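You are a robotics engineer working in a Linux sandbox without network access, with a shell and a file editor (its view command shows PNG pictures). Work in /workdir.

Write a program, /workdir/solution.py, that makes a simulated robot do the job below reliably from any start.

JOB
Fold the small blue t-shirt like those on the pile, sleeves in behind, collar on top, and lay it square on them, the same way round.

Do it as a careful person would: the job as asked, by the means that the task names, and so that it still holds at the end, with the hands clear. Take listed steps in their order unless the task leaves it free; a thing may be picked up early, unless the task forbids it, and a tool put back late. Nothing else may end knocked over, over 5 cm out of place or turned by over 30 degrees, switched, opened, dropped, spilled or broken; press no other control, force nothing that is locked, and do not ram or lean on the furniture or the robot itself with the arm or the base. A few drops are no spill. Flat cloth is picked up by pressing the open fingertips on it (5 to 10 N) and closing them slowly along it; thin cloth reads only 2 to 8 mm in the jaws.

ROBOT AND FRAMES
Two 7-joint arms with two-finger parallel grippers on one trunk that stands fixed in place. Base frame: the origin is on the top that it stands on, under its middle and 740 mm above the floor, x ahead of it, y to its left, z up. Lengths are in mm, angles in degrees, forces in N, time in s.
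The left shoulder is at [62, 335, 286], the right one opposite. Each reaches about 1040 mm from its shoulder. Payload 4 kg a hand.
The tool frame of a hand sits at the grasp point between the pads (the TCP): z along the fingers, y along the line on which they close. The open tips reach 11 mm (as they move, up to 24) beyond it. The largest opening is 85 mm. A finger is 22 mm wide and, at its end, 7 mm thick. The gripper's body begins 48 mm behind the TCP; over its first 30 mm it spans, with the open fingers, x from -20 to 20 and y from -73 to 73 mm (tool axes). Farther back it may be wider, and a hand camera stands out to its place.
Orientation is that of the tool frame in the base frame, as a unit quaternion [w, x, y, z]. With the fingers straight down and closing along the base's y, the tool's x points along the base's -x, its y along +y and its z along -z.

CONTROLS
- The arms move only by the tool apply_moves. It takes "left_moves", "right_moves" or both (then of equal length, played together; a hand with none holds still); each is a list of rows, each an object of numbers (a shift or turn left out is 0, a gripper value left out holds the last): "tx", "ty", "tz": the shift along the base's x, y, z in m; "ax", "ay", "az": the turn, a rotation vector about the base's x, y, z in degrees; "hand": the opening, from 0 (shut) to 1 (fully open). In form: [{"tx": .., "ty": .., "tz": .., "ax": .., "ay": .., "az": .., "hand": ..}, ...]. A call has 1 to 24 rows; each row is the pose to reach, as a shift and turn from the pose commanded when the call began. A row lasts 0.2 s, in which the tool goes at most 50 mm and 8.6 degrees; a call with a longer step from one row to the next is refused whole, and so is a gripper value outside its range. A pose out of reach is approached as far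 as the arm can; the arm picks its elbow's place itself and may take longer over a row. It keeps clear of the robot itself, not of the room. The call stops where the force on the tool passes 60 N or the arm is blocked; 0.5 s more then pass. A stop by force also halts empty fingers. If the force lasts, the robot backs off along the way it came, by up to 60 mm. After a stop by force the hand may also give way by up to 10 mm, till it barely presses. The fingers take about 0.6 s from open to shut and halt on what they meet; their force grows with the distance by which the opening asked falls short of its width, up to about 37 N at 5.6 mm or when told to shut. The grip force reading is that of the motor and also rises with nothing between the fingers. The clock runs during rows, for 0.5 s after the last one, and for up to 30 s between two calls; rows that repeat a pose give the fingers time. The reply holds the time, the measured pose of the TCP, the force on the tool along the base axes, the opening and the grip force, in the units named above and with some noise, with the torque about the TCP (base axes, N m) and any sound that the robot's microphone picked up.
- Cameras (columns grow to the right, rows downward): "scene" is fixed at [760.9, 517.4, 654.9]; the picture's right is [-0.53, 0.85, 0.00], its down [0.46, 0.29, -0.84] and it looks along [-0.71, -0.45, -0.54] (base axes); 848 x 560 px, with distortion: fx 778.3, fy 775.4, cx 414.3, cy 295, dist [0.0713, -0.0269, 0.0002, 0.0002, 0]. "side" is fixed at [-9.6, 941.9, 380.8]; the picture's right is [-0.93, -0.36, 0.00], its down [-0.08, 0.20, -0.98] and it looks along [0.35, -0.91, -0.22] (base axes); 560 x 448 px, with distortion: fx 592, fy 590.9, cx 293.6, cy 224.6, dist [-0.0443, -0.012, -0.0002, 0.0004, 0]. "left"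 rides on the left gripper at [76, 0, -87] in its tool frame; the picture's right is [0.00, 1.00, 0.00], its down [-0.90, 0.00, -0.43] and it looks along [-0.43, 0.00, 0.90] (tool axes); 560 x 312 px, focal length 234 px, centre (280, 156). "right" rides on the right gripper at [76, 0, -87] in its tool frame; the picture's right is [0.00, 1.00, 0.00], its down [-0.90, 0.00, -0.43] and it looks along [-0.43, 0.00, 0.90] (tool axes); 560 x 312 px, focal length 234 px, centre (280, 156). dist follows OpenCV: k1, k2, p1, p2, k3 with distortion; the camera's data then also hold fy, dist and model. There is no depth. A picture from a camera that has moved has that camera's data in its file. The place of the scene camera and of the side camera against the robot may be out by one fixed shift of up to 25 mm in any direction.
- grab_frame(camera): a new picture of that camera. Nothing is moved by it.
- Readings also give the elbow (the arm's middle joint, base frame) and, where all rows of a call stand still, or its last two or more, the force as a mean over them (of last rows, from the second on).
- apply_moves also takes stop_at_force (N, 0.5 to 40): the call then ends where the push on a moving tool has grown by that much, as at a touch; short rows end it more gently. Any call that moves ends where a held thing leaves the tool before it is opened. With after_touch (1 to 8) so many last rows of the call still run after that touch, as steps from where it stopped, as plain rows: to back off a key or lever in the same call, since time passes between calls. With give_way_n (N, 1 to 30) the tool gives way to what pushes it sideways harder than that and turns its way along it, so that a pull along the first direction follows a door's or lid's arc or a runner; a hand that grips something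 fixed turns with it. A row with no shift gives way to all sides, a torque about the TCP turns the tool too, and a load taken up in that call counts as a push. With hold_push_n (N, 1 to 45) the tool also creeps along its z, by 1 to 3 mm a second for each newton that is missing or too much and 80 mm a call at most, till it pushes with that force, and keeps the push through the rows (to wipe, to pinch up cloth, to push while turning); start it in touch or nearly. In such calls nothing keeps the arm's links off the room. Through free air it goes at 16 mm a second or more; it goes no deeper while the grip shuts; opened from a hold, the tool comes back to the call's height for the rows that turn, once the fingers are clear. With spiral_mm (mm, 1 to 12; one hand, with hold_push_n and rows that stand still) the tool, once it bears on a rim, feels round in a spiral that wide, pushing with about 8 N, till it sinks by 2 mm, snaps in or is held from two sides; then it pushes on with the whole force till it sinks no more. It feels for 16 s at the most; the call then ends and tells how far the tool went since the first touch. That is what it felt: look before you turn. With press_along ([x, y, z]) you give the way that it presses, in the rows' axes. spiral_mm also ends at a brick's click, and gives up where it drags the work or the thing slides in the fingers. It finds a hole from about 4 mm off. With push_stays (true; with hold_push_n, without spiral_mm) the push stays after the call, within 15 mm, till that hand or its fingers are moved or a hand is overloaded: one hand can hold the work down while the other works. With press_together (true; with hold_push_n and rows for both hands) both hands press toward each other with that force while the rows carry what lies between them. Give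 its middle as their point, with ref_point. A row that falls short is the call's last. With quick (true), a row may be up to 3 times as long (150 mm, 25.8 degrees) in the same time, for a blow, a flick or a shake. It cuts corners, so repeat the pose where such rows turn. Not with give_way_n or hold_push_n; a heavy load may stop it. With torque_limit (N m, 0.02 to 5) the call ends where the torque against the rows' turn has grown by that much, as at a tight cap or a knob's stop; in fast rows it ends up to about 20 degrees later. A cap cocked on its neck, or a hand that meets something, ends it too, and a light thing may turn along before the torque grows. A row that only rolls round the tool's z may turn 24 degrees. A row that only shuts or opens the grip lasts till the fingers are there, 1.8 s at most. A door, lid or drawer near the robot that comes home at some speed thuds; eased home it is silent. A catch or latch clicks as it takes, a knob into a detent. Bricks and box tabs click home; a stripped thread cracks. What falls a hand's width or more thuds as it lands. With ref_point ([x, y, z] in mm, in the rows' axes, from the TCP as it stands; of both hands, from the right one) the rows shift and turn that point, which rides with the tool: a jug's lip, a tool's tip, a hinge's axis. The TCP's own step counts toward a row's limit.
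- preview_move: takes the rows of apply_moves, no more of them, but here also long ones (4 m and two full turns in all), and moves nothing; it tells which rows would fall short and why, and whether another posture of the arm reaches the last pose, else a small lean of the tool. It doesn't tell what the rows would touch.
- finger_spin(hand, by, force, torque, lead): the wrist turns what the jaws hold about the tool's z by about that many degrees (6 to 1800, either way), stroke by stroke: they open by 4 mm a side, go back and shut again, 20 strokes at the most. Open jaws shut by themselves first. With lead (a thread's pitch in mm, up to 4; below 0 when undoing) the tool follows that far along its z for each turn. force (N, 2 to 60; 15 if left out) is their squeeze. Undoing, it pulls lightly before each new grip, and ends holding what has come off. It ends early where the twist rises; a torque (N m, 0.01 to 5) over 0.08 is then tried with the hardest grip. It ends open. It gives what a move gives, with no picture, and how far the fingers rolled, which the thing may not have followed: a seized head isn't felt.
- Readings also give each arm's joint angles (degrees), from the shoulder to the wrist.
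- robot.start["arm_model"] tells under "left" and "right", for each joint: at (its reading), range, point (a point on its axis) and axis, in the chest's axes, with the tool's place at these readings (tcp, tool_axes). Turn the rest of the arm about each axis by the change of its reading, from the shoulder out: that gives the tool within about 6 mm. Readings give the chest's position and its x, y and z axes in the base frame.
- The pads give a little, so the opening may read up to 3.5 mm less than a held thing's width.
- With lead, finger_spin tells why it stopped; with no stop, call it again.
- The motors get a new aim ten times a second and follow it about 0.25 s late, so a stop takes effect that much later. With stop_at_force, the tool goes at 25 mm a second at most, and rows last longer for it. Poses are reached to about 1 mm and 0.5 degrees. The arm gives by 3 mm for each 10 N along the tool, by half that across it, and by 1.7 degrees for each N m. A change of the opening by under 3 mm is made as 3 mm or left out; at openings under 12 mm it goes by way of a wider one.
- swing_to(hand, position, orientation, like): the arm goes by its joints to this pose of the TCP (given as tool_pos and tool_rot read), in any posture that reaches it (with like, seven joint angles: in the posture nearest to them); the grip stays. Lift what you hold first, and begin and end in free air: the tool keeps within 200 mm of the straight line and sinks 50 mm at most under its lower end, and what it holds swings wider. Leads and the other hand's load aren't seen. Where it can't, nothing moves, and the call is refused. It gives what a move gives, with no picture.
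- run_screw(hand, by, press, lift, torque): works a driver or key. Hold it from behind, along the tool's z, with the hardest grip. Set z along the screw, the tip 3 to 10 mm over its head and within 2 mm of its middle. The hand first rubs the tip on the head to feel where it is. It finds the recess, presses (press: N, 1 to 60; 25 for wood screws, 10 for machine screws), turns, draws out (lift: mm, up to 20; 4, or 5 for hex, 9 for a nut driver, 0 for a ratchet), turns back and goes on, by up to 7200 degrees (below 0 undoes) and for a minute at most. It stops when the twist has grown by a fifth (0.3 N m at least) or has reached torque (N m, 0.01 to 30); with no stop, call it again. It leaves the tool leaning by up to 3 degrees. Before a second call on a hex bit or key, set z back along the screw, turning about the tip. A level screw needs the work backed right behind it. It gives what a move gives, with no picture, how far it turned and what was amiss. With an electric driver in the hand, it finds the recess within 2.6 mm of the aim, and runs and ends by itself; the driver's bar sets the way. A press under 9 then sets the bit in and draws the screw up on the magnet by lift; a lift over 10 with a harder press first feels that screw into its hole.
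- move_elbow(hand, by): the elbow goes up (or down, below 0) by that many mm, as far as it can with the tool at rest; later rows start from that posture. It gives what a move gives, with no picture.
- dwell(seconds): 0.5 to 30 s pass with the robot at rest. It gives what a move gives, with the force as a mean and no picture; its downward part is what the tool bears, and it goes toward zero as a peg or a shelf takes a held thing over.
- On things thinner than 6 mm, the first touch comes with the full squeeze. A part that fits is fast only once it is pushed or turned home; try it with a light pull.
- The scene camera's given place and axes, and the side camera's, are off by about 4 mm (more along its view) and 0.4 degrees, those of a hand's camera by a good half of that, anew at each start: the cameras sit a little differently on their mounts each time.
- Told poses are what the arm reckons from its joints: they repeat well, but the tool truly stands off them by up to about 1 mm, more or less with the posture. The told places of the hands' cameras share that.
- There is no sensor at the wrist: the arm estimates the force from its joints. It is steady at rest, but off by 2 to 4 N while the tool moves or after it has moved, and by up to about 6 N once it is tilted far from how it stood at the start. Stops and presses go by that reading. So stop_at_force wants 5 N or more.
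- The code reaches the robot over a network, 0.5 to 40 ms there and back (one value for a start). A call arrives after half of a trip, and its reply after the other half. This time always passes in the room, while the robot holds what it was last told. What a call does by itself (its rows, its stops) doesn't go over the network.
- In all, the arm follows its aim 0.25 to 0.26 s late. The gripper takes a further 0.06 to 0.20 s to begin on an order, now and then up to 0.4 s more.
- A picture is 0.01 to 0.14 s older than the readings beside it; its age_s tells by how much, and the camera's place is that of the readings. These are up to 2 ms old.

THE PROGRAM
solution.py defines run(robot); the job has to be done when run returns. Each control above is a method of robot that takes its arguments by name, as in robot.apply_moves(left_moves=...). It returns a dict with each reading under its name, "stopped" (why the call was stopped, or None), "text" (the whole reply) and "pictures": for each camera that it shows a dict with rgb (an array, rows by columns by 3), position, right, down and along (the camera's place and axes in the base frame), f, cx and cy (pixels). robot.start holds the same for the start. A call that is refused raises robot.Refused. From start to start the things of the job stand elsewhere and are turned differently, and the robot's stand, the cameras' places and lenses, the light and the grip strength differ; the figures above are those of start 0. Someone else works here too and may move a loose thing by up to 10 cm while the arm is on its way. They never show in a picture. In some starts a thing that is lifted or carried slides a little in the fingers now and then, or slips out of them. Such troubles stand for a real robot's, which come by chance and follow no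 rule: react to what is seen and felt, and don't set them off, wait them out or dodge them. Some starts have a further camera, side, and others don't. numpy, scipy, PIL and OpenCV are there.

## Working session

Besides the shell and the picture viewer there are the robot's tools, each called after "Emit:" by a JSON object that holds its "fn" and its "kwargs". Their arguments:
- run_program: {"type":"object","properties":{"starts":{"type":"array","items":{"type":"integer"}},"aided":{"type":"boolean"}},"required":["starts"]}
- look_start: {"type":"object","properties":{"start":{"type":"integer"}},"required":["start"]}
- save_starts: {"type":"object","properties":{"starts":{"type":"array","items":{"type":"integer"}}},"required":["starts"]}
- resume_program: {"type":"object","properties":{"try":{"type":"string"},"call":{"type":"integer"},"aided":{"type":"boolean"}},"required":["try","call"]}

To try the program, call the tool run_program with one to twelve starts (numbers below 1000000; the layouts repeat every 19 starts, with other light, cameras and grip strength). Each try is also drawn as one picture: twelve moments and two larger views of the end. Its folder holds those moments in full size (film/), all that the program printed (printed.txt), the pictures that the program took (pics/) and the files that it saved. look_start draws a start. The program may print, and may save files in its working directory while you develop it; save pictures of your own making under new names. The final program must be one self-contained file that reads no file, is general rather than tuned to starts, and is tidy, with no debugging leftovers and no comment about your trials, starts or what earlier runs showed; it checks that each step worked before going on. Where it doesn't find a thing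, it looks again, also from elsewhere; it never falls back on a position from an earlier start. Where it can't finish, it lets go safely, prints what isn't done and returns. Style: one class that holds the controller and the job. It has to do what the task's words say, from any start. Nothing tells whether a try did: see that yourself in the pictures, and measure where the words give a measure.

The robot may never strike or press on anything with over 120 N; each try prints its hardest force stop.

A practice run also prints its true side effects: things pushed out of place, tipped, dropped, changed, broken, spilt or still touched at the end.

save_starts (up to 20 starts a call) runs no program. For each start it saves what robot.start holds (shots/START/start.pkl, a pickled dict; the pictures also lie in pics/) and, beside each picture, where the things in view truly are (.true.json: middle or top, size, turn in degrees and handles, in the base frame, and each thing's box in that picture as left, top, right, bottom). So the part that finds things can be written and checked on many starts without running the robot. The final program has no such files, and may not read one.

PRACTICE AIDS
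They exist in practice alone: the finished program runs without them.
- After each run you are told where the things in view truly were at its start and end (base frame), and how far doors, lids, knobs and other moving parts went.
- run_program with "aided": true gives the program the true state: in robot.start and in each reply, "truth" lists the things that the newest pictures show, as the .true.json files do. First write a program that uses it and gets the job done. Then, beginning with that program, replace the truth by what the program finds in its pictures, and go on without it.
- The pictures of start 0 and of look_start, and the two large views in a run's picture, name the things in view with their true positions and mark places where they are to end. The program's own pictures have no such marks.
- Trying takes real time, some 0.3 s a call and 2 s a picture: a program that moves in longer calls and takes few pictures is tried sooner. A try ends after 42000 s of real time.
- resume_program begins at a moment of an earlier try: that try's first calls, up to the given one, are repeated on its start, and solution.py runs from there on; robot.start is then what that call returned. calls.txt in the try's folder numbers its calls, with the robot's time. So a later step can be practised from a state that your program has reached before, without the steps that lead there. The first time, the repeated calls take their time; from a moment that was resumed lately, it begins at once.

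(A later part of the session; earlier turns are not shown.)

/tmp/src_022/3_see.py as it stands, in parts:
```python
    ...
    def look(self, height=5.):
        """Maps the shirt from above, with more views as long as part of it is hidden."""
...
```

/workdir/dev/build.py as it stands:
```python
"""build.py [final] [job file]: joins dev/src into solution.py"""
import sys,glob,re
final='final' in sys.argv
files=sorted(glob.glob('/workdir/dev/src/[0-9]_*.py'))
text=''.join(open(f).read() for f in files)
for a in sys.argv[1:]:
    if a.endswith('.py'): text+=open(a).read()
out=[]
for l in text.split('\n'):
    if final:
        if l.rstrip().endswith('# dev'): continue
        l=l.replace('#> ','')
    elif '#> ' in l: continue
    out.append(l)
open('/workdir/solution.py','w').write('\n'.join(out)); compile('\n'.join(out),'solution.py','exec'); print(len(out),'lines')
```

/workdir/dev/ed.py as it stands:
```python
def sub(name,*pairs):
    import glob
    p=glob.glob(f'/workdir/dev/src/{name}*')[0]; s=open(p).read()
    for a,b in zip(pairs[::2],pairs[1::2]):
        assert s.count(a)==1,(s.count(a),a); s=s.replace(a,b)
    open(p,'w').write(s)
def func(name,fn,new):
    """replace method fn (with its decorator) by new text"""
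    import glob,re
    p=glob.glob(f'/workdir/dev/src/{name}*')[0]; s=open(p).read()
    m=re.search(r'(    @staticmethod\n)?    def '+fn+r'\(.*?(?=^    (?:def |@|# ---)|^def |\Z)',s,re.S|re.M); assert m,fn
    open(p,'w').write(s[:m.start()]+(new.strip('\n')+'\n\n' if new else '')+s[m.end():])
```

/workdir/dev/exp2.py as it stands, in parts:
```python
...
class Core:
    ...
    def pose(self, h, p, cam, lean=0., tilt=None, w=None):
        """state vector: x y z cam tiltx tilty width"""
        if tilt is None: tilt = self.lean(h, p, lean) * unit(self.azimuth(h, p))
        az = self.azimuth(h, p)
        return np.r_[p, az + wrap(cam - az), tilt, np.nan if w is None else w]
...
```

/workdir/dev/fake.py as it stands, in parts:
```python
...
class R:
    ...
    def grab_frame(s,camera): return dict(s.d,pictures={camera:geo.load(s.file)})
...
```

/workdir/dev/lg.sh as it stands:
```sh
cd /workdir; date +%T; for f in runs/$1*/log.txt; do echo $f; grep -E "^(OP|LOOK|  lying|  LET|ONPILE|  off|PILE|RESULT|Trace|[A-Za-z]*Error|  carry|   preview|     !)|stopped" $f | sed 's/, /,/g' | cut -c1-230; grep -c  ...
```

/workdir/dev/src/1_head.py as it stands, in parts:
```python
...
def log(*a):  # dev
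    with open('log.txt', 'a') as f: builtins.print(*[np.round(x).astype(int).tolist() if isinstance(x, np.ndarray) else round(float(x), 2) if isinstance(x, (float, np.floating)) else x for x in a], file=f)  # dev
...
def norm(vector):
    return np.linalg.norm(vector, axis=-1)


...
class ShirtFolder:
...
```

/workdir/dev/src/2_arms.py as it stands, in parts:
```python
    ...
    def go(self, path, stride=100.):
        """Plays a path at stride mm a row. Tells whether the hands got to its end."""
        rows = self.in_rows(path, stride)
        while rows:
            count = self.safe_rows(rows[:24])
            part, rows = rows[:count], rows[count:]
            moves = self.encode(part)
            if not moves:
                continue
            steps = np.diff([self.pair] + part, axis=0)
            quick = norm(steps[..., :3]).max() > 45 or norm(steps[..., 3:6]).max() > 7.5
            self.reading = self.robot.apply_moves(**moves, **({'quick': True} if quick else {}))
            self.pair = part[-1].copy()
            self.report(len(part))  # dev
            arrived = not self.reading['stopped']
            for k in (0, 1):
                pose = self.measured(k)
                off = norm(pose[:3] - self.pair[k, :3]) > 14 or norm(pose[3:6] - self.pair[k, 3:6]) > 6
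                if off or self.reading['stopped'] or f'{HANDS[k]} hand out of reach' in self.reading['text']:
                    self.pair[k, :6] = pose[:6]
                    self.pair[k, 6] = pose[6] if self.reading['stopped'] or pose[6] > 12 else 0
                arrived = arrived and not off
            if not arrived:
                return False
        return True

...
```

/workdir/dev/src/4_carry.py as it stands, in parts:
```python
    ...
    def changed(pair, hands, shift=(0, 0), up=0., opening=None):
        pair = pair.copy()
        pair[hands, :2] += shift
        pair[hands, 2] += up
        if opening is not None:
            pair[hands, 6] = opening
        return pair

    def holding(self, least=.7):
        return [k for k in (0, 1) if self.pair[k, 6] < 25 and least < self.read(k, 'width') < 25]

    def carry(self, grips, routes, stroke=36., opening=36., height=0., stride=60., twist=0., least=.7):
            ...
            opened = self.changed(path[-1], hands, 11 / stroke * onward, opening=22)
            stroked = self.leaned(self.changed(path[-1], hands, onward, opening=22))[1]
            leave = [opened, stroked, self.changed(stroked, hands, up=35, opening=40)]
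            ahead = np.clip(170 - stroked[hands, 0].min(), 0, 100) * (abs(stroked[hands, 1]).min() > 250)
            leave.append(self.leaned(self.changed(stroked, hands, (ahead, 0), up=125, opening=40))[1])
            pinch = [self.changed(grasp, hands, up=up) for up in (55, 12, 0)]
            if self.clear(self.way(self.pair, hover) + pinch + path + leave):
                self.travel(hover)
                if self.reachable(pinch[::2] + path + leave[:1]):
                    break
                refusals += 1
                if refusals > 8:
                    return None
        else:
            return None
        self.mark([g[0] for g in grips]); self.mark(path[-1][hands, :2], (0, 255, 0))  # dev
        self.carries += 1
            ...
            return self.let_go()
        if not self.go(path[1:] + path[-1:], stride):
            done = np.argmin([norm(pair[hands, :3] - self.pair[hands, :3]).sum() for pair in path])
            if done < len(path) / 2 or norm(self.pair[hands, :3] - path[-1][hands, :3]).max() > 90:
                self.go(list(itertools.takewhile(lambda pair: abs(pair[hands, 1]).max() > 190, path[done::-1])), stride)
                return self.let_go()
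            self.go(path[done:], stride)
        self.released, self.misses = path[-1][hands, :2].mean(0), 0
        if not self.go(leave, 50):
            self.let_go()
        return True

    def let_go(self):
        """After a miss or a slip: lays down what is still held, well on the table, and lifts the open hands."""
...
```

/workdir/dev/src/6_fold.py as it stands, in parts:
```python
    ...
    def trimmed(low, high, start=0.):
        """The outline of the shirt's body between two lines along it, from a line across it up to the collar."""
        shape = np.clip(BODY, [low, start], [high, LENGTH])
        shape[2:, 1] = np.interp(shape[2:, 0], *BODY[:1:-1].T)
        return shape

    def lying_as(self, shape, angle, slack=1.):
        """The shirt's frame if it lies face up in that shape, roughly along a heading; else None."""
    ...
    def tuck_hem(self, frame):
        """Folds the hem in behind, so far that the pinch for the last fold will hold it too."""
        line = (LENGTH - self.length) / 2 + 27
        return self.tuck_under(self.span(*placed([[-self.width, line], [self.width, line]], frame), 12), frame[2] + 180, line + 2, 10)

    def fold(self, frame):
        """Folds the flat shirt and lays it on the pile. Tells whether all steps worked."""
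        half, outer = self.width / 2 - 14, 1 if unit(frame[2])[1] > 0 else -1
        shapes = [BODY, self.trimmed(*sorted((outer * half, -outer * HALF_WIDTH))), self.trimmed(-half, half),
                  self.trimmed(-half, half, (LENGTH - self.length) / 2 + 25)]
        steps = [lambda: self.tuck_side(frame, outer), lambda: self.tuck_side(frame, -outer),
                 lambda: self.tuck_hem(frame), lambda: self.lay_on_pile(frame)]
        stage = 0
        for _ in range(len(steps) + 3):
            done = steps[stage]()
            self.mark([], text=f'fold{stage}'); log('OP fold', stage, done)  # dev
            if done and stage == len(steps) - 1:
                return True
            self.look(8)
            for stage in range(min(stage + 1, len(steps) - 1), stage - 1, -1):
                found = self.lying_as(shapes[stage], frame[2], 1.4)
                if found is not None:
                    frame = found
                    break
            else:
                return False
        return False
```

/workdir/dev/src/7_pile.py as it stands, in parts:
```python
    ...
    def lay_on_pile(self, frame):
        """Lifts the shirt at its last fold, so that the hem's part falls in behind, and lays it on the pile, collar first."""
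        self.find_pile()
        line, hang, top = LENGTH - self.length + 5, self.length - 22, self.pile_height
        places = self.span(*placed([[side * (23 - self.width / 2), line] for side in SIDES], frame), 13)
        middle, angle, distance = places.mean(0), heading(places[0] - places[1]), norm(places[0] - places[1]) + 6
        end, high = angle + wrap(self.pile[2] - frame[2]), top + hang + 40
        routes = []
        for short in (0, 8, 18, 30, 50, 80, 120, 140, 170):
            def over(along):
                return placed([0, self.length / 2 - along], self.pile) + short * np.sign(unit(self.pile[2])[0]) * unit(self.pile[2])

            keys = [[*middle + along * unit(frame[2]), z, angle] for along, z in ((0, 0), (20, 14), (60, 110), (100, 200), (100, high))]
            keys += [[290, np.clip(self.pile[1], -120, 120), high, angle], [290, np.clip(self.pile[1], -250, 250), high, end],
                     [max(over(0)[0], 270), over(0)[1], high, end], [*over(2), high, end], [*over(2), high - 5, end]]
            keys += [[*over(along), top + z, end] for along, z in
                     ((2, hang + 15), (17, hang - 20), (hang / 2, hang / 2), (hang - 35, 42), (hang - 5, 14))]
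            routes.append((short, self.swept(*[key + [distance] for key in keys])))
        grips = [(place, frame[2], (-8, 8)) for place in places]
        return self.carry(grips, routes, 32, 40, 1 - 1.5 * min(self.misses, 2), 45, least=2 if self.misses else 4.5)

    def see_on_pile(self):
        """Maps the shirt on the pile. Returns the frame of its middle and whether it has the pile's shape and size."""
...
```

```bash
cd /workdir/dev; cat > job_x.py <<'E'
def peek(f, tag):
    r = f.robot.grab_frame(camera='scene')
    for t in r['truth']:
        if 'blue' in t['name']:
            c = np.array(t['corners']); m = (f.pair[0, :3] + f.pair[1, :3]) / 2; a = f.pair[1, :3] - f.pair[0, :3]; a /= norm(a)
            log('RESULT', tag, r['clock'], 'corners u', (c - m) @ a, 'z', c[:, 2], 'sleeves u', (np.array(t['own_corners'])[2:] - m) @ a, 'd', norm(np.cross(np.array(t['own_corners'])[2:] - m, a)), 'neck', (t['neck'] - m) @ a, norm(np.cross(t['neck'] - m, a)), 'top', t['top_z'])


def run(robot):
    f = ShirtFolder(robot)
    f.pile, f.pile_height, f.width, f.length = np.array([134, -521, 1.8]), 43, 190, 230.5
    f.find_pile = lambda: 0
    go = f.go
    def chunked(path, stride=100.):
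        if len(path) < 12 or f.pair[0, 6]: return go(path, stride)
        peek(f, 'pinched')
        z = np.array([p[0, 2] for p in path]); top = np.flatnonzero(z > z.max() - 9)
        cuts = [0, top[0] + 1, top[0] + 1, top[-1] + 1, len(path) - 3, len(path)]
        for a, b in zip(cuts, cuts[1:]):
            if a == b: robot.dwell(seconds=3)
            else: go(path[a:b], stride)
            peek(f, f'{b}/{len(path)}')
        return True
    f.go = chunked
    try:
        f.look(8); half = f.width / 2 - 14
        f.lay_on_pile(f.lying_as(f.trimmed(-half, half, 128), 85, 1.4))
        f.see_on_pile()
    except Exception: log(traceback.format_exc()); print(traceback.format_exc()[-300:])
E
python3 build.py job_x.py; cat > sc.py <<'E'
"""sc.py run: scene pictures cropped round the shirt, plus the last looks"""
import sys,glob,cv2,numpy as np
d=glob.glob(f'/workdir/runs/{sys.argv[1]}*')[0]; out=[]
for f in [f for f in sorted(glob.glob(d+'/pics/*scene.png')) if '/000_' not in f][-8:]+sorted(glob.glob(d+'/look*.jpg'))[1:][-4:]:
    im=cv2.imread(f); ys,xs=np.nonzero(im[...,0].astype(int)-im[...,2]>55)
    if not len(ys): continue
    h=70 if 'scene' in f else 110
    y,x=int(np.median(ys)),int(np.median(xs)); im=cv2.copyMakeBorder(im,200,200,200,200,0)
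    out.append(cv2.resize(im[y+200-h:y+200+h,x+200-h:x+200+h],(330,330),interpolation=cv2.INTER_CUBIC))
c=min(5,len(out)); out+=[out[0]*0]*(-len(out)%c)
cv2.imwrite('/workdir/pics/m.png',np.vstack([np.hstack(out[i:i+c]) for i in range(0,len(out),c)]))
E
```

```text
1064 lines
```

Emit:
{"fn": "resume_program", "kwargs": {"try": "025_start14", "call": 170, "aided": true}}

```text
start 14: the program ran to its end; ended at 328 s after 10 calls; force stops 0; side effects: old tee is still touched; picture: runs/026_start14/film.png
truly, at the start (base frame, mm): small blue t-shirt middle [144.0, -153.0, 26.0], its own corners (two of the hem, then the upper outer ends) [[159.0, -165.0, 1.0], [142.0, -100.0, 1.0], [130.0, -60.0, 5.0], [188.0, -242.0, 1.0]], the middle of its top edge [174.0, -42.0, 1.0], 24% lying open; folded old t-shirt middle [136.0, -520.0, 31.0], turned -89.0 degrees; folded old t-shirt middle [135.0, -528.0, 10.0], turned -91.0 degrees
truly, at the end (base frame, mm): small blue t-shirt middle [294.0, 52.0, 12.0], its own corners (two of the hem, then the upper outer ends) [[248.0, 30.0, 2.0], [356.0, 6.0, 11.0], [356.0, 104.0, 23.0], [309.0, 122.0, 13.0]], the middle of its top edge [301.0, 208.0, 2.0], 31% lying open
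['clock'], 'corners u', (c - m) @ a, 'z', c[:, 2], 'sleeves u', (np.array(t['own_corners'])[2:] - m) @ a, 'd', norm(np.cross(np.array(t['own_corners'])[2:] - m, a)), 'neck', (t['neck'] - m) @ a, norm(np.cross(t['neck'] - m, a)), 'top', t['top_z'])
                       ~^^^^^^^^^
KeyError: 'clock'
```

```bash
cd /workdir/dev; bash lg.sh 026 | cut -c1-200; grep -h -o "'corners.*'top_z': [0-9.]*" ../runs/026_*/log.txt | tail -1 | sed 's/\.0//g'; python3 sc.py 026
```

```text
01:31:13
runs/026_start14/log.txt
LOOK 1 area 50668 motif 1516 clock 311.0
  lying [271,-221,85] wrong 0.33 0.56 motif [-7,0] [-6,-3,-2,1,3,0,5,11,4,4,1,0,0,1,-1,3,-1,-2,6,4,0,1,0,0,3,8,8,7]
  carry [[217.0,-5.0],[360.0,-16.0]] plans [(8.2,[0,1]),(14.2,[0,1]),(20.0,[0,1]),(23.1,[0,1]),(27.1,[0,1]),(34.4,[0,1])] took 10.33
Traceback (most recent call last):
KeyError: 'clock'
0
'corners': [[384, 194, 9], [222, 211, 5], [194, -74, 15], [353, -100, 18]], 'top_z': 32
```

View /workdir/pics/m.png

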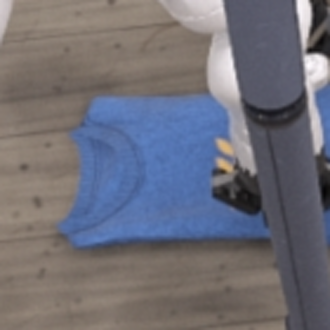

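```bash
cd /workdir/dev; sed -i "s/r\['clock'\]/f.reading['clock']/" job_x.py; python3 build.py job_x.py; cat > x.sh <<'E'
cd /workdir/dev; bash lg.sh $1 | grep -v -E "^(LOOK|runs|  lying)" | cut -c1-200; grep -h -o "'corners.*'top_z': [0-9.]*" ../runs/$1_*/log.txt | tail -n +2 | sed 's/\.0//g'; python3 sc.py $1
E
```

```text
1064 lines
```

Emit:
{"fn": "resume_program", "kwargs": {"try": "025_start14", "call": 170, "aided": true}}

```text
start 14: the program ran to its end; ended at 355 s after 29 calls; force stops 0; side effects: none; picture: runs/027_start14/film.png
truly, at the start (base frame, mm): small blue t-shirt middle [144.0, -153.0, 26.0], its own corners (two of the hem, then the upper outer ends) [[159.0, -165.0, 1.0], [142.0, -100.0, 1.0], [130.0, -60.0, 5.0], [188.0, -242.0, 1.0]], the middle of its top edge [174.0, -42.0, 1.0], 24% lying open; folded old t-shirt middle [136.0, -520.0, 31.0], turned -89.0 degrees; folded old t-shirt middle [135.0, -528.0, 10.0], turned -91.0 degrees
truly, at the end (base frame, mm): small blue t-shirt middle [106.0, -526.0, 57.0], its own corners (two of the hem, then the upper outer ends) [[74.0, -475.0, 57.0], [55.0, -592.0, 64.0], [179.0, -561.0, 54.0], [212.0, -548.0, 46.0]], the middle of its top edge [240.0, -525.0, 43.0], 31% lying open; folded old t-shirt middle [136.0, -520.0, 31.0], turned -89.0 degrees; folded old t-shirt middle [135.0, -528.0, 10.0], turned -91.0 degrees; steel plate middle [180.0, 665.0, 18.0], turned -69.0 degrees
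```

```bash
bash /workdir/dev/x.sh 027
```

```text
01:45:51
  carry [[216.0,-4.0],[360.0,-16.0]] plans [(8.2,[0,1]),(14.2,[0,1]),(20.1,[0,1]),(23.1,[0,1]),(27.1,[0,1]),(34.4,[0,1])] took 9.44
RESULT pinched 326.4 corners u [82,-81,-95,75] z [10,5,30,23] sleeves u [58,11] d [100,113] neck -6.14 197.84 top 37.0
RESULT 3/20 328.8 corners u [73,-82,-93,73] z [104,126,261,236] sleeves u [52,19] d [124,134] neck -11.48 199.39 top 314.0
RESULT 3/20 328.8 corners u [72,-82,-93,73] z [104,127,263,237] sleeves u [50,17] d [124,134] neck -12.48 199.38 top 314.0
RESULT 13/20 337.4 corners u [84,-73,-91,76] z [102,106,257,229] sleeves u [50,28] d [141,151] neck -13.21 198.65 top 312.0
RESULT 17/20 339.2 corners u [91,-95,-92,75] z [32,31,120,90] sleeves u [37,28] d [125,122] neck -9.95 168.99 top 173.0
RESULT 20/20 340.8 corners u [97,-106,-91,76] z [56,38,49,57] sleeves u [33,26] d [134,156] neck -8.48 194.89 top 85.0
     ! left hand out of reach,approached as far as the arm can: row 2 (row 2: the arm would meet the robot's body; short by 21.0 mm and 15.0 degrees)
  LET GO [0,1]
ONPILE [6,-4] -1.14 size [28,13] [1,3,5,7,8,8,6,4,4,2,-8,-17,-15,-9,-4,-7,-4,0,5,9,14,16,13,10,2,-1,1,2,1,2,4,4,5,8,7,6,14,12,8,6,2,-1,-5,-9,-11,-7,1,0,-4]
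0
'corners': [[217, -631, 40], [227, -417, 46], [21, -434, 46], [17, -592, 53]], 'top_z': 92
```

View /workdir/pics/m.png

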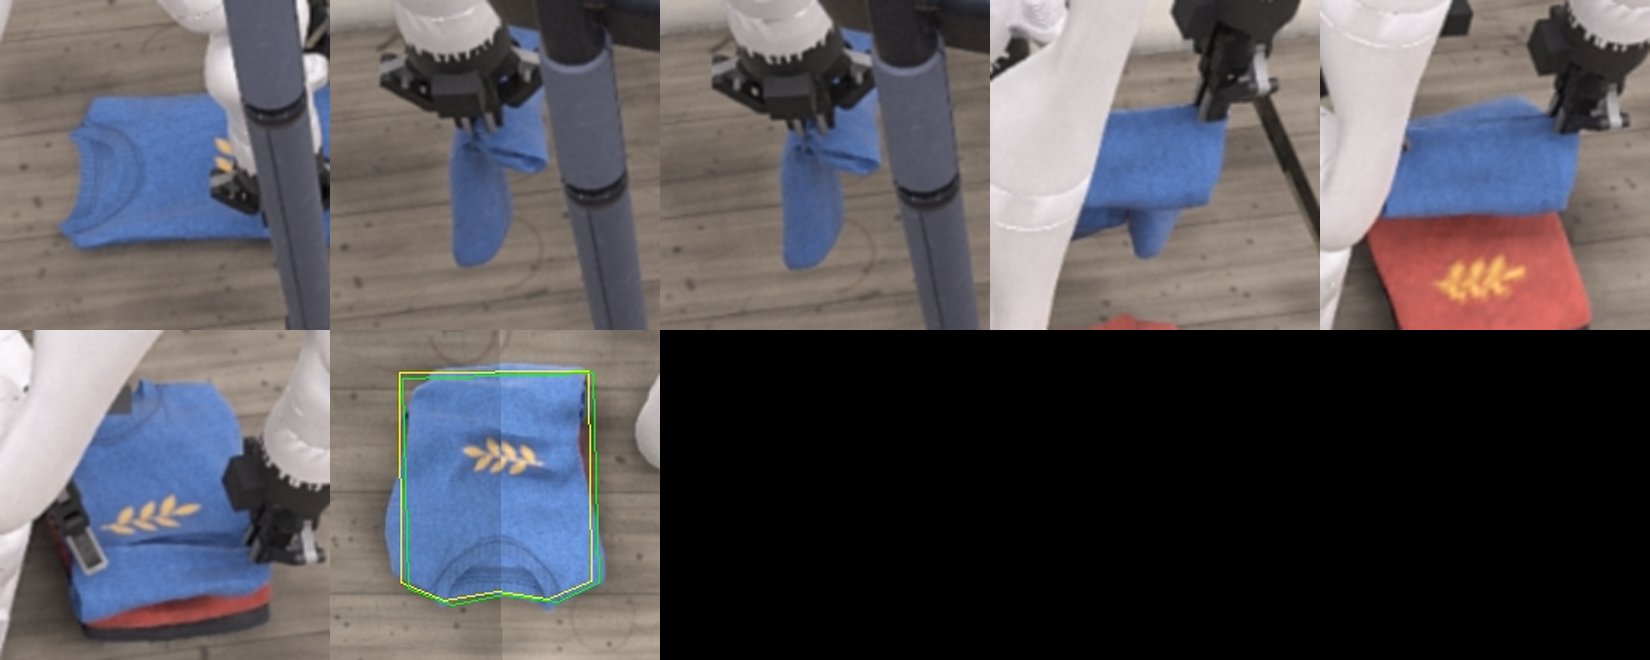

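```bash
cd /workdir/dev; python3 - <<'E'
from ed import *
sub('7','LENGTH - self.length + 5, self.length - 22,','LENGTH - self.length + 10, self.length - 37,',
'((2, hang + 15), (17, hang - 20), (hang / 2, hang / 2), (hang - 35, 42), (hang - 5, 14))','((2, hang + 15), (15, hang - 22), (hang / 2 - 14, hang / 2 - 8), (hang - 68, 38), (hang - 10, 26))',
'routes, 32, 40,','routes, 16, 40,')
sub('4',"or pose[6] > 12 else 0","or self.pair[k, 6] > 0 else 0")
E
sed -i 's/cuts = .*/cuts = [0, top[-1] + 1, len(path)]/' job_x.py; python3 build.py job_x.py
```

```text
1064 linesTraceback (most recent call last):
  File "<stdin>", line 5, in <module>
  File "/workdir/dev/ed.py", line 5, in sub
    assert s.count(a)==1,(s.count(a),a); s=s.replace(a,b)
           ^^^^^^^^^^^^^
AssertionError: (0, 'or pose[6] > 12 else 0')
```

Emit:
{"fn": "resume_program", "kwargs": {"try": "025_start14", "call": 170, "aided": true}}

```text
start 14: the program ran to its end; ended at 389 s after 41 calls; force stops 0; side effects: none; picture: runs/028_start14/film.png
truly, at the start (base frame, mm): small blue t-shirt middle [144.0, -153.0, 26.0], its own corners (two of the hem, then the upper outer ends) [[159.0, -165.0, 1.0], [142.0, -100.0, 1.0], [130.0, -60.0, 5.0], [188.0, -242.0, 1.0]], the middle of its top edge [174.0, -42.0, 1.0], 24% lying open; folded old t-shirt middle [136.0, -520.0, 31.0], turned -89.0 degrees; folded old t-shirt middle [135.0, -528.0, 10.0], turned -91.0 degrees
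truly, at the end (base frame, mm): small blue t-shirt middle [153.0, -521.0, 57.0], its own corners (two of the hem, then the upper outer ends) [[137.0, -478.0, 67.0], [98.0, -589.0, 68.0], [234.0, -557.0, 46.0], [243.0, -546.0, 43.0]], the middle of its top edge [268.0, -505.0, 12.0], 27% lying open; folded old t-shirt middle [136.0, -520.0, 31.0], turned -89.0 degrees; folded old t-shirt middle [135.0, -528.0, 10.0], turned -91.0 degrees; steel plate middle [180.0, 665.0, 18.0], turned -69.0 degrees
```

```bash
bash /workdir/dev/x.sh 028; grep -B8 -A10 "LET GO" /workdir/runs/027*/log.txt | cut -c1-120
```

```text
02:00:20
  carry [[217.0,1.0],[360.0,-11.0]] plans [(6.0,[0,1]),(13.3,[0,1]),(18.1,[0,1]),(22.9,[0,1]),(25.1,[0,1]),(34.0,[0,1])] took 15.67
   preview 22 left hand would fall short: row 22 (row 22: the arm would meet the robot's body; short by 4.0 mm and 0.0 degrees; no clear posture reaches the last pose from here)
   preview 22 left hand would fall short: row 22 (row 22: the arm would meet the robot's body; short by 4.0 mm and 0.0 degrees; no clear posture reaches the last pose from here)
   preview 22 left hand would fall short: row 22 (row 22: the arm would meet the robot's body; short by 4.0 mm and 0.0 degrees; no clear posture reaches the last pose from here)
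   preview 22 left hand would fall short: row 22 (row 22: the arm would meet the robot's body; short by 6.0 mm and 0.0 degrees; no clear posture reaches the last pose from here)
   preview 22 left hand would fall short: row 19,22 (row 19: the arm would meet the other arm; short by 42.0 mm and 4.0 degrees; no clear posture reaches the last pose from here)
   preview 22 left hand would fall short: row 22 (row 22: the arm would meet the robot's body; short by 4.0 mm and 0.0 degrees; no clear posture reaches the last pose from here)
RESULT pinched 365.1 corners u [81,-82,-89,73] z [13,6,19,17] sleeves u [57,10] d [96,108] neck -6.28 194.85 top 36.0
RESULT 13/19 372.2 corners u [-62,-83,81,88] z [115,236,227,95] sleeves u [36,22] d [155,153] neck -17.17 192.75 top 295.0
RESULT 19/19 374.8 corners u [98,-108,-88,95] z [39,20,62,71] sleeves u [41,30] d [138,149] neck -7.41 181.85 top 91.0
ONPILE [0,40] 2.67 size [14,-20] [-11,-10,-9,-9,-6,-5,-4,-5,-5,-6,-8,-16,-9,-2,-3,-6,-6,-4,-2,1,4,6,6,5,1,-9,-13,-9,-15,-19,-19,-20,-18,-12,-9,-6,6,9,8,4,1,-2,-5,-6,-5,-3,-4,-4,-6]
2
'corners': [[274, -612, 35], [253, -407, 16], [68, -437, 69], [92, -615, 65]], 'top_z': 89
  [340.8] rows 5 real 471 
      l [61, -448, 65, -88, -50, -23, 0] err [2, -3, 5, 0] F [0, -3, 2] w 7.6 q [57, 88, -68, 31, 14, 66, 18] el [294, -
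      r [66, -598, 57, -88, 1, 0, 0] err [-1, 1, 2, 0] F [5, 3, 6] w 6.8 q [-76, 20, 18, 137, -17, 26, 20] el [91, -476,
RESULT 20/20 340.8 corners u [97, -106, -91, 76] z [56, 38, 49, 57] sleeves u [33, 26] d [134, 156] neck -8.48 194.89 to
  [341.8] rows 6 real 503 
      l [129, -449, 190, -88, -65, -38, 40] err [-77, 1, -123, 0] F [1, 0, 2] w 21.6 q [58, 88, -68, 32, 14, 65, 18] el 
      r [134, -599, 182, -88, 1, 0, 40] err [-100, 0, -123, 0] F [1, 1, 1] w 22.0 q [-83, 21, 18, 137, -17, 25, 27] el [
     ! left hand out of reach, approached as far as the arm can: row 2 (row 2: the arm would meet the robot's body; shor
  LET GO [0, 1]
  [342.5] rows 1 real 526 
      l [52, -449, 67, -88, -60, -29, 22] err [1, 0, 1, 0] F [0, 0, 2] w 21.6 q [55, 95, -74, 31, 9, 66, 26] el [309, -9
      r [34, -599, 58, -88, 1, 0, 22] err [0, 0, 0, 0] F [1, 1, 1] w 22.0 q [-83, 21, 18, 137, -17, 25, 27] el [73, -480
  [345.0] rows 1 real 629 
      l [52, -449, 67, -88, -60, -29, 0] err [0, 1, -1, 0] F [-2, 0, 2] w 3.6 q [55, 95, -74, 31, 9, 66, 26] el [309, -9
      r [34, -599, 58, -88, 1, 0, 0] err [0, 0, -1, 0] F [1, 2, 1] w 3.2 q [-83, 21, 18, 136, -17, 25, 27] el [74, -481,
  [346.4] rows 1 real 691 
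      l [52, -449, 71, -88, -60, -29, 50] err [0, 1, 1, 0] F [-2, 1, 3] w 49.6 q [55, 94, -74, 32, 9, 66, 26] el [309, -
      r [34, -599, 62, -88, 1, 0, 50] err [0, -1, -1, 0] F [0, 0, -1] w 49.6 q [-82, 20, 18, 136, -16, 26, 26] el [74, -
  [347.4] rows 1 real 723 
```

View /workdir/pics/m.png

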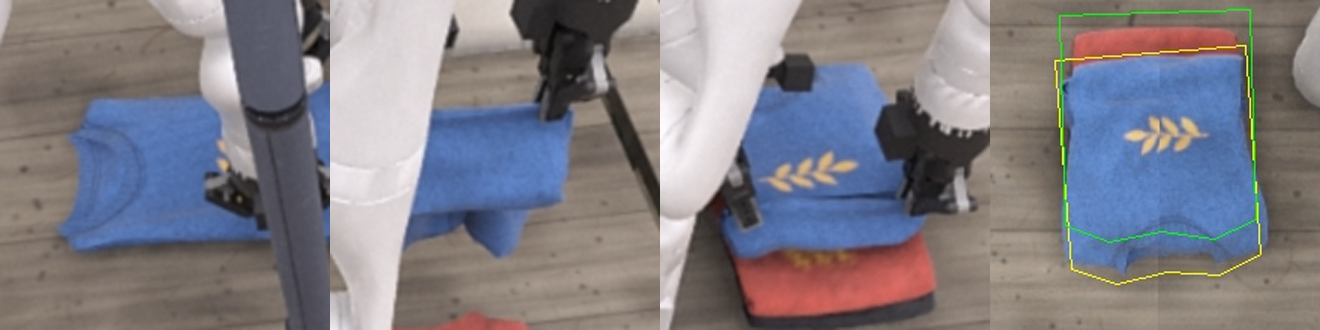

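```bash
cd /workdir/dev; python3 - <<'E'
from ed import *
sub('7','LENGTH - self.length + 10, self.length - 37,','LENGTH - self.length + 12, self.length - 39,',
'[0, self.length / 2 - along]','[0, self.length / 2 - 16 - along]','(0, 8, 18, 30, 50, 80, 120, 140, 170)','(0, 5, 10, 16, 24, 40, 120, 140)')
sub('4','pinch[::2] + path + leave[:1]','pinch[::2] + path','self.pair[k, 6] < 25 and','self.pair[k, 6] < 19 and',
'''        if not self.go(leave, 50):
            self.let_go()''','''        if not (self.go(leave, 50) or self.go([self.changed(self.pair, hands, up=up, opening=30) for up in (11, 50)] + leave[-1:], 50)):
            self.let_go()''')
sub('6','self.length) / 2 + 27','self.length) / 2 + 32','self.length) / 2 + 25','self.length) / 2 + 30')
E
sed -i 's/cuts = .*/cuts = [0, len(path)]/' job_x.py; python3 build.py job_x.py
```

```text
1064 lines
```

Emit:
{"fn": "resume_program", "kwargs": {"try": "025_start14", "call": 170, "aided": true}}

```text
start 14: the program ran to its end; ended at 356 s after 24 calls; force stops 0; side effects: none; picture: runs/029_start14/film.png
truly, at the start (base frame, mm): small blue t-shirt middle [144.0, -153.0, 26.0], its own corners (two of the hem, then the upper outer ends) [[159.0, -165.0, 1.0], [142.0, -100.0, 1.0], [130.0, -60.0, 5.0], [188.0, -242.0, 1.0]], the middle of its top edge [174.0, -42.0, 1.0], 24% lying open; folded old t-shirt middle [136.0, -520.0, 31.0], turned -89.0 degrees; folded old t-shirt middle [135.0, -528.0, 10.0], turned -91.0 degrees
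truly, at the end (base frame, mm): small blue t-shirt middle [106.0, -524.0, 60.0], its own corners (two of the hem, then the upper outer ends) [[55.0, -492.0, 65.0], [68.0, -608.0, 57.0], [191.0, -567.0, 59.0], [187.0, -556.0, 45.0]], the middle of its top edge [240.0, -501.0, 43.0], 29% lying open; folded old t-shirt middle [136.0, -520.0, 31.0], turned -89.0 degrees; folded old t-shirt middle [135.0, -528.0, 10.0], turned -91.0 degrees; steel plate middle [180.0, 665.0, 18.0], turned -69.0 degrees
```

```bash
bash /workdir/dev/x.sh 029; grep -B3 -A10 "RESULT 19" /workdir/runs/029*/log.txt | cut -c1-120
```

```text
02:17:08
  carry [[217.0,3.0],[361.0,-9.0]] plans [(8.7,[0,1]),(11.6,[0,1]),(16.5,[0,1]),(20.0,[0,1]),(21.9,[0,1]),(23.8,[0,1])] took 9.29
   preview 21 left hand would fall short: row 21 (row 21: the arm would meet the robot's body; short by 10.0 mm and 5.0 degrees; no clear posture reaches the last pose from here)
RESULT pinched 325.4 corners u [76,-87,-92,76] z [13,6,19,24] sleeves u [56,8] d [94,107] neck -11.23 191.43 top 38.0
RESULT 19/19 334.4 corners u [102,-98,-93,85] z [47,40,65,62] sleeves u [49,37] d [131,130] neck -13.87 188.33 top 95.0
     ! left hand out of reach,approached as far as the arm can: row 1 (row 1: the arm would meet the robot's body; short by 8.0 mm and 0.0 degrees)
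ONPILE [1,1] 4.57 size [14,13] [0,11,9,7,5,2,-1,-4,-4,-3,-3,-11,-11,-7,-1,-5,-6,-4,-2,2,5,7,10,9,-2,-6,-4,4,1,0,0,0,-1,7,6,1,4,4,2,-1,-2,-5,-6,-9,-10,-4,3,-1,-7]
1
'corners': [[222, -620, 42], [226, -422, 42], [7, -449, 64], [36, -612, 59]], 'top_z': 95
  [334.4] rows 14 real 387 
      l [54, -448, 77, -88, -50, -23, 0] err [2, -1, 2, 0] F [-1, -3, 0] w 7.2 q [58, 89, -75, 30, 22, 69, 15] el [289, 
      r [59, -598, 69, -88, 0, 0, 0] err [-1, 2, 0, 0] F [2, 3, 1] w 4.8 q [-77, 19, 17, 136, -11, 27, 15] el [85, -464,
RESULT 19/19 334.4 corners u [102, -98, -93, 85] z [47, 40, 65, 62] sleeves u [49, 37] d [131, 130] neck -13.87 188.33 t
  [335.6] rows 7 real 425 
      l [138, -449, 202, -88, -60, -38, 40] err [-87, 1, -124, 0] F [-2, 1, 0] w 22.0 q [58, 89, -75, 31, 22, 67, 14] el
      r [143, -599, 194, -88, 0, 0, 40] err [-95, 1, -124, 0] F [0, 0, -1] w 21.6 q [-79, 18, 17, 136, -11, 27, 17] el [
     ! left hand out of reach, approached as far as the arm can: row 1 (row 1: the arm would meet the robot's body; shor
  [337.1] rows 5 real 459 
      l [138, -449, 202, -88, -60, -38, 40] err [-1, 1, -1, 0] F [-2, 0, -2] w 40.0 q [48, 88, -86, 32, 16, 69, 23] el [
      r [143, -599, 194, -88, 0, 0, 40] err [0, -1, 0, 0] F [-1, 1, -3] w 40.0 q [-59, 3, 14, 122, -1, 56, -14] el [67, 
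  [342.5] rows 18 real 480 
      l [300, 430, 330, 0, 5, 0, 85] err [1, -1, 0, 0] F [0, 1, 0] w 84.8 q [-99, 39, -126, 106, 34, 94, -29] el [5, 588
      r [139, -461, 330, 0, 16, 0, 85] err [-1, -1, 0, 0] F [0, -2, -1] w 84.8 q [-47, -30, 21, 119, -4, 84, 66] el [-89
```

View /workdir/pics/m.png

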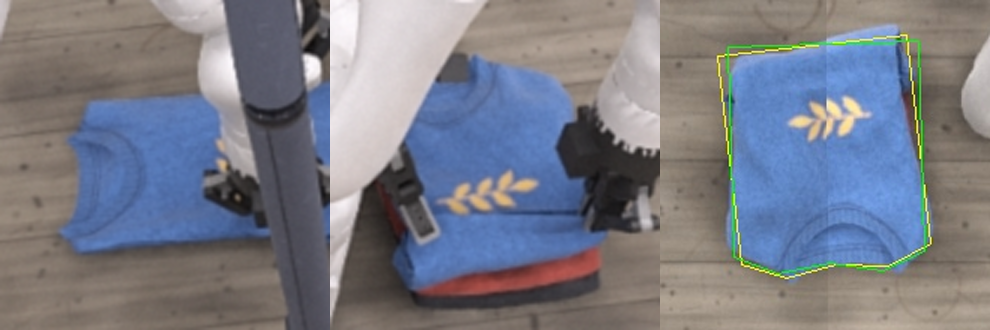

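```bash
cd /workdir/dev; wc -l src/*.py; cat job_once.py job_x.py build.py
```

```text
   89 src/1_head.py
  253 src/2_arms.py
  157 src/3_see.py
  151 src/4_carry.py
  194 src/5_spread.py
   66 src/6_fold.py
  108 src/7_pile.py
   18 src/9_job.py
 1036 total
def run(robot):
    f = ShirtFolder(robot); f.carries = MOST_CARRIES - 8
    try:
        f.find_pile(); log('RESULT', f.fold(f.spread()) and f.square_up()); f.travel(VIEW)
    except Exception: log(traceback.format_exc()); print(traceback.format_exc()[-300:])
def peek(f, tag):
    r = f.robot.grab_frame(camera='scene')
    for t in r['truth']:
        if 'blue' in t['name']:
            c = np.array(t['corners']); m = (f.pair[0, :3] + f.pair[1, :3]) / 2; a = f.pair[1, :3] - f.pair[0, :3]; a /= norm(a)
            log('RESULT', tag, f.reading['clock'], 'corners u', (c - m) @ a, 'z', c[:, 2], 'sleeves u', (np.array(t['own_corners'])[2:] - m) @ a, 'd', norm(np.cross(np.array(t['own_corners'])[2:] - m, a)), 'neck', (t['neck'] - m) @ a, norm(np.cross(t['neck'] - m, a)), 'top', t['top_z'])


def run(robot):
    f = ShirtFolder(robot)
    f.pile, f.pile_height, f.width, f.length = np.array([134, -521, 1.8]), 43, 190, 230.5
    f.find_pile = lambda: 0
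    go = f.go
    def chunked(path, stride=100.):
        if len(path) < 12 or f.pair[0, 6]: return go(path, stride)
        peek(f, 'pinched')
        z = np.array([p[0, 2] for p in path]); top = np.flatnonzero(z > z.max() - 9)
        cuts = [0, len(path)]
        for a, b in zip(cuts, cuts[1:]):
            if a == b: robot.dwell(seconds=3)
            else: go(path[a:b], stride)
            peek(f, f'{b}/{len(path)}')
        return True
    f.go = chunked
    try:
        f.look(8); half = f.width / 2 - 14
        f.lay_on_pile(f.lying_as(f.trimmed(-half, half, 128), 85, 1.4))
        f.see_on_pile()
    except Exception: log(traceback.format_exc()); print(traceback.format_exc()[-300:])
"""build.py [final] [job file]: joins dev/src into solution.py"""
import sys,glob,re
final='final' in sys.argv
files=sorted(glob.glob('/workdir/dev/src/[0-9]_*.py'))
text=''.join(open(f).read() for f in files)
for a in sys.argv[1:]:
    if a.endswith('.py'): text+=open(a).read()
out=[]
for l in text.split('\n'):
    if final:
        if l.rstrip().endswith('# dev'): continue
        l=l.replace('#> ','')
    elif '#> ' in l: continue
    out.append(l)
open('/workdir/solution.py','w').write('\n'.join(out)); compile('\n'.join(out),'solution.py','exec'); print(len(out),'lines')
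```

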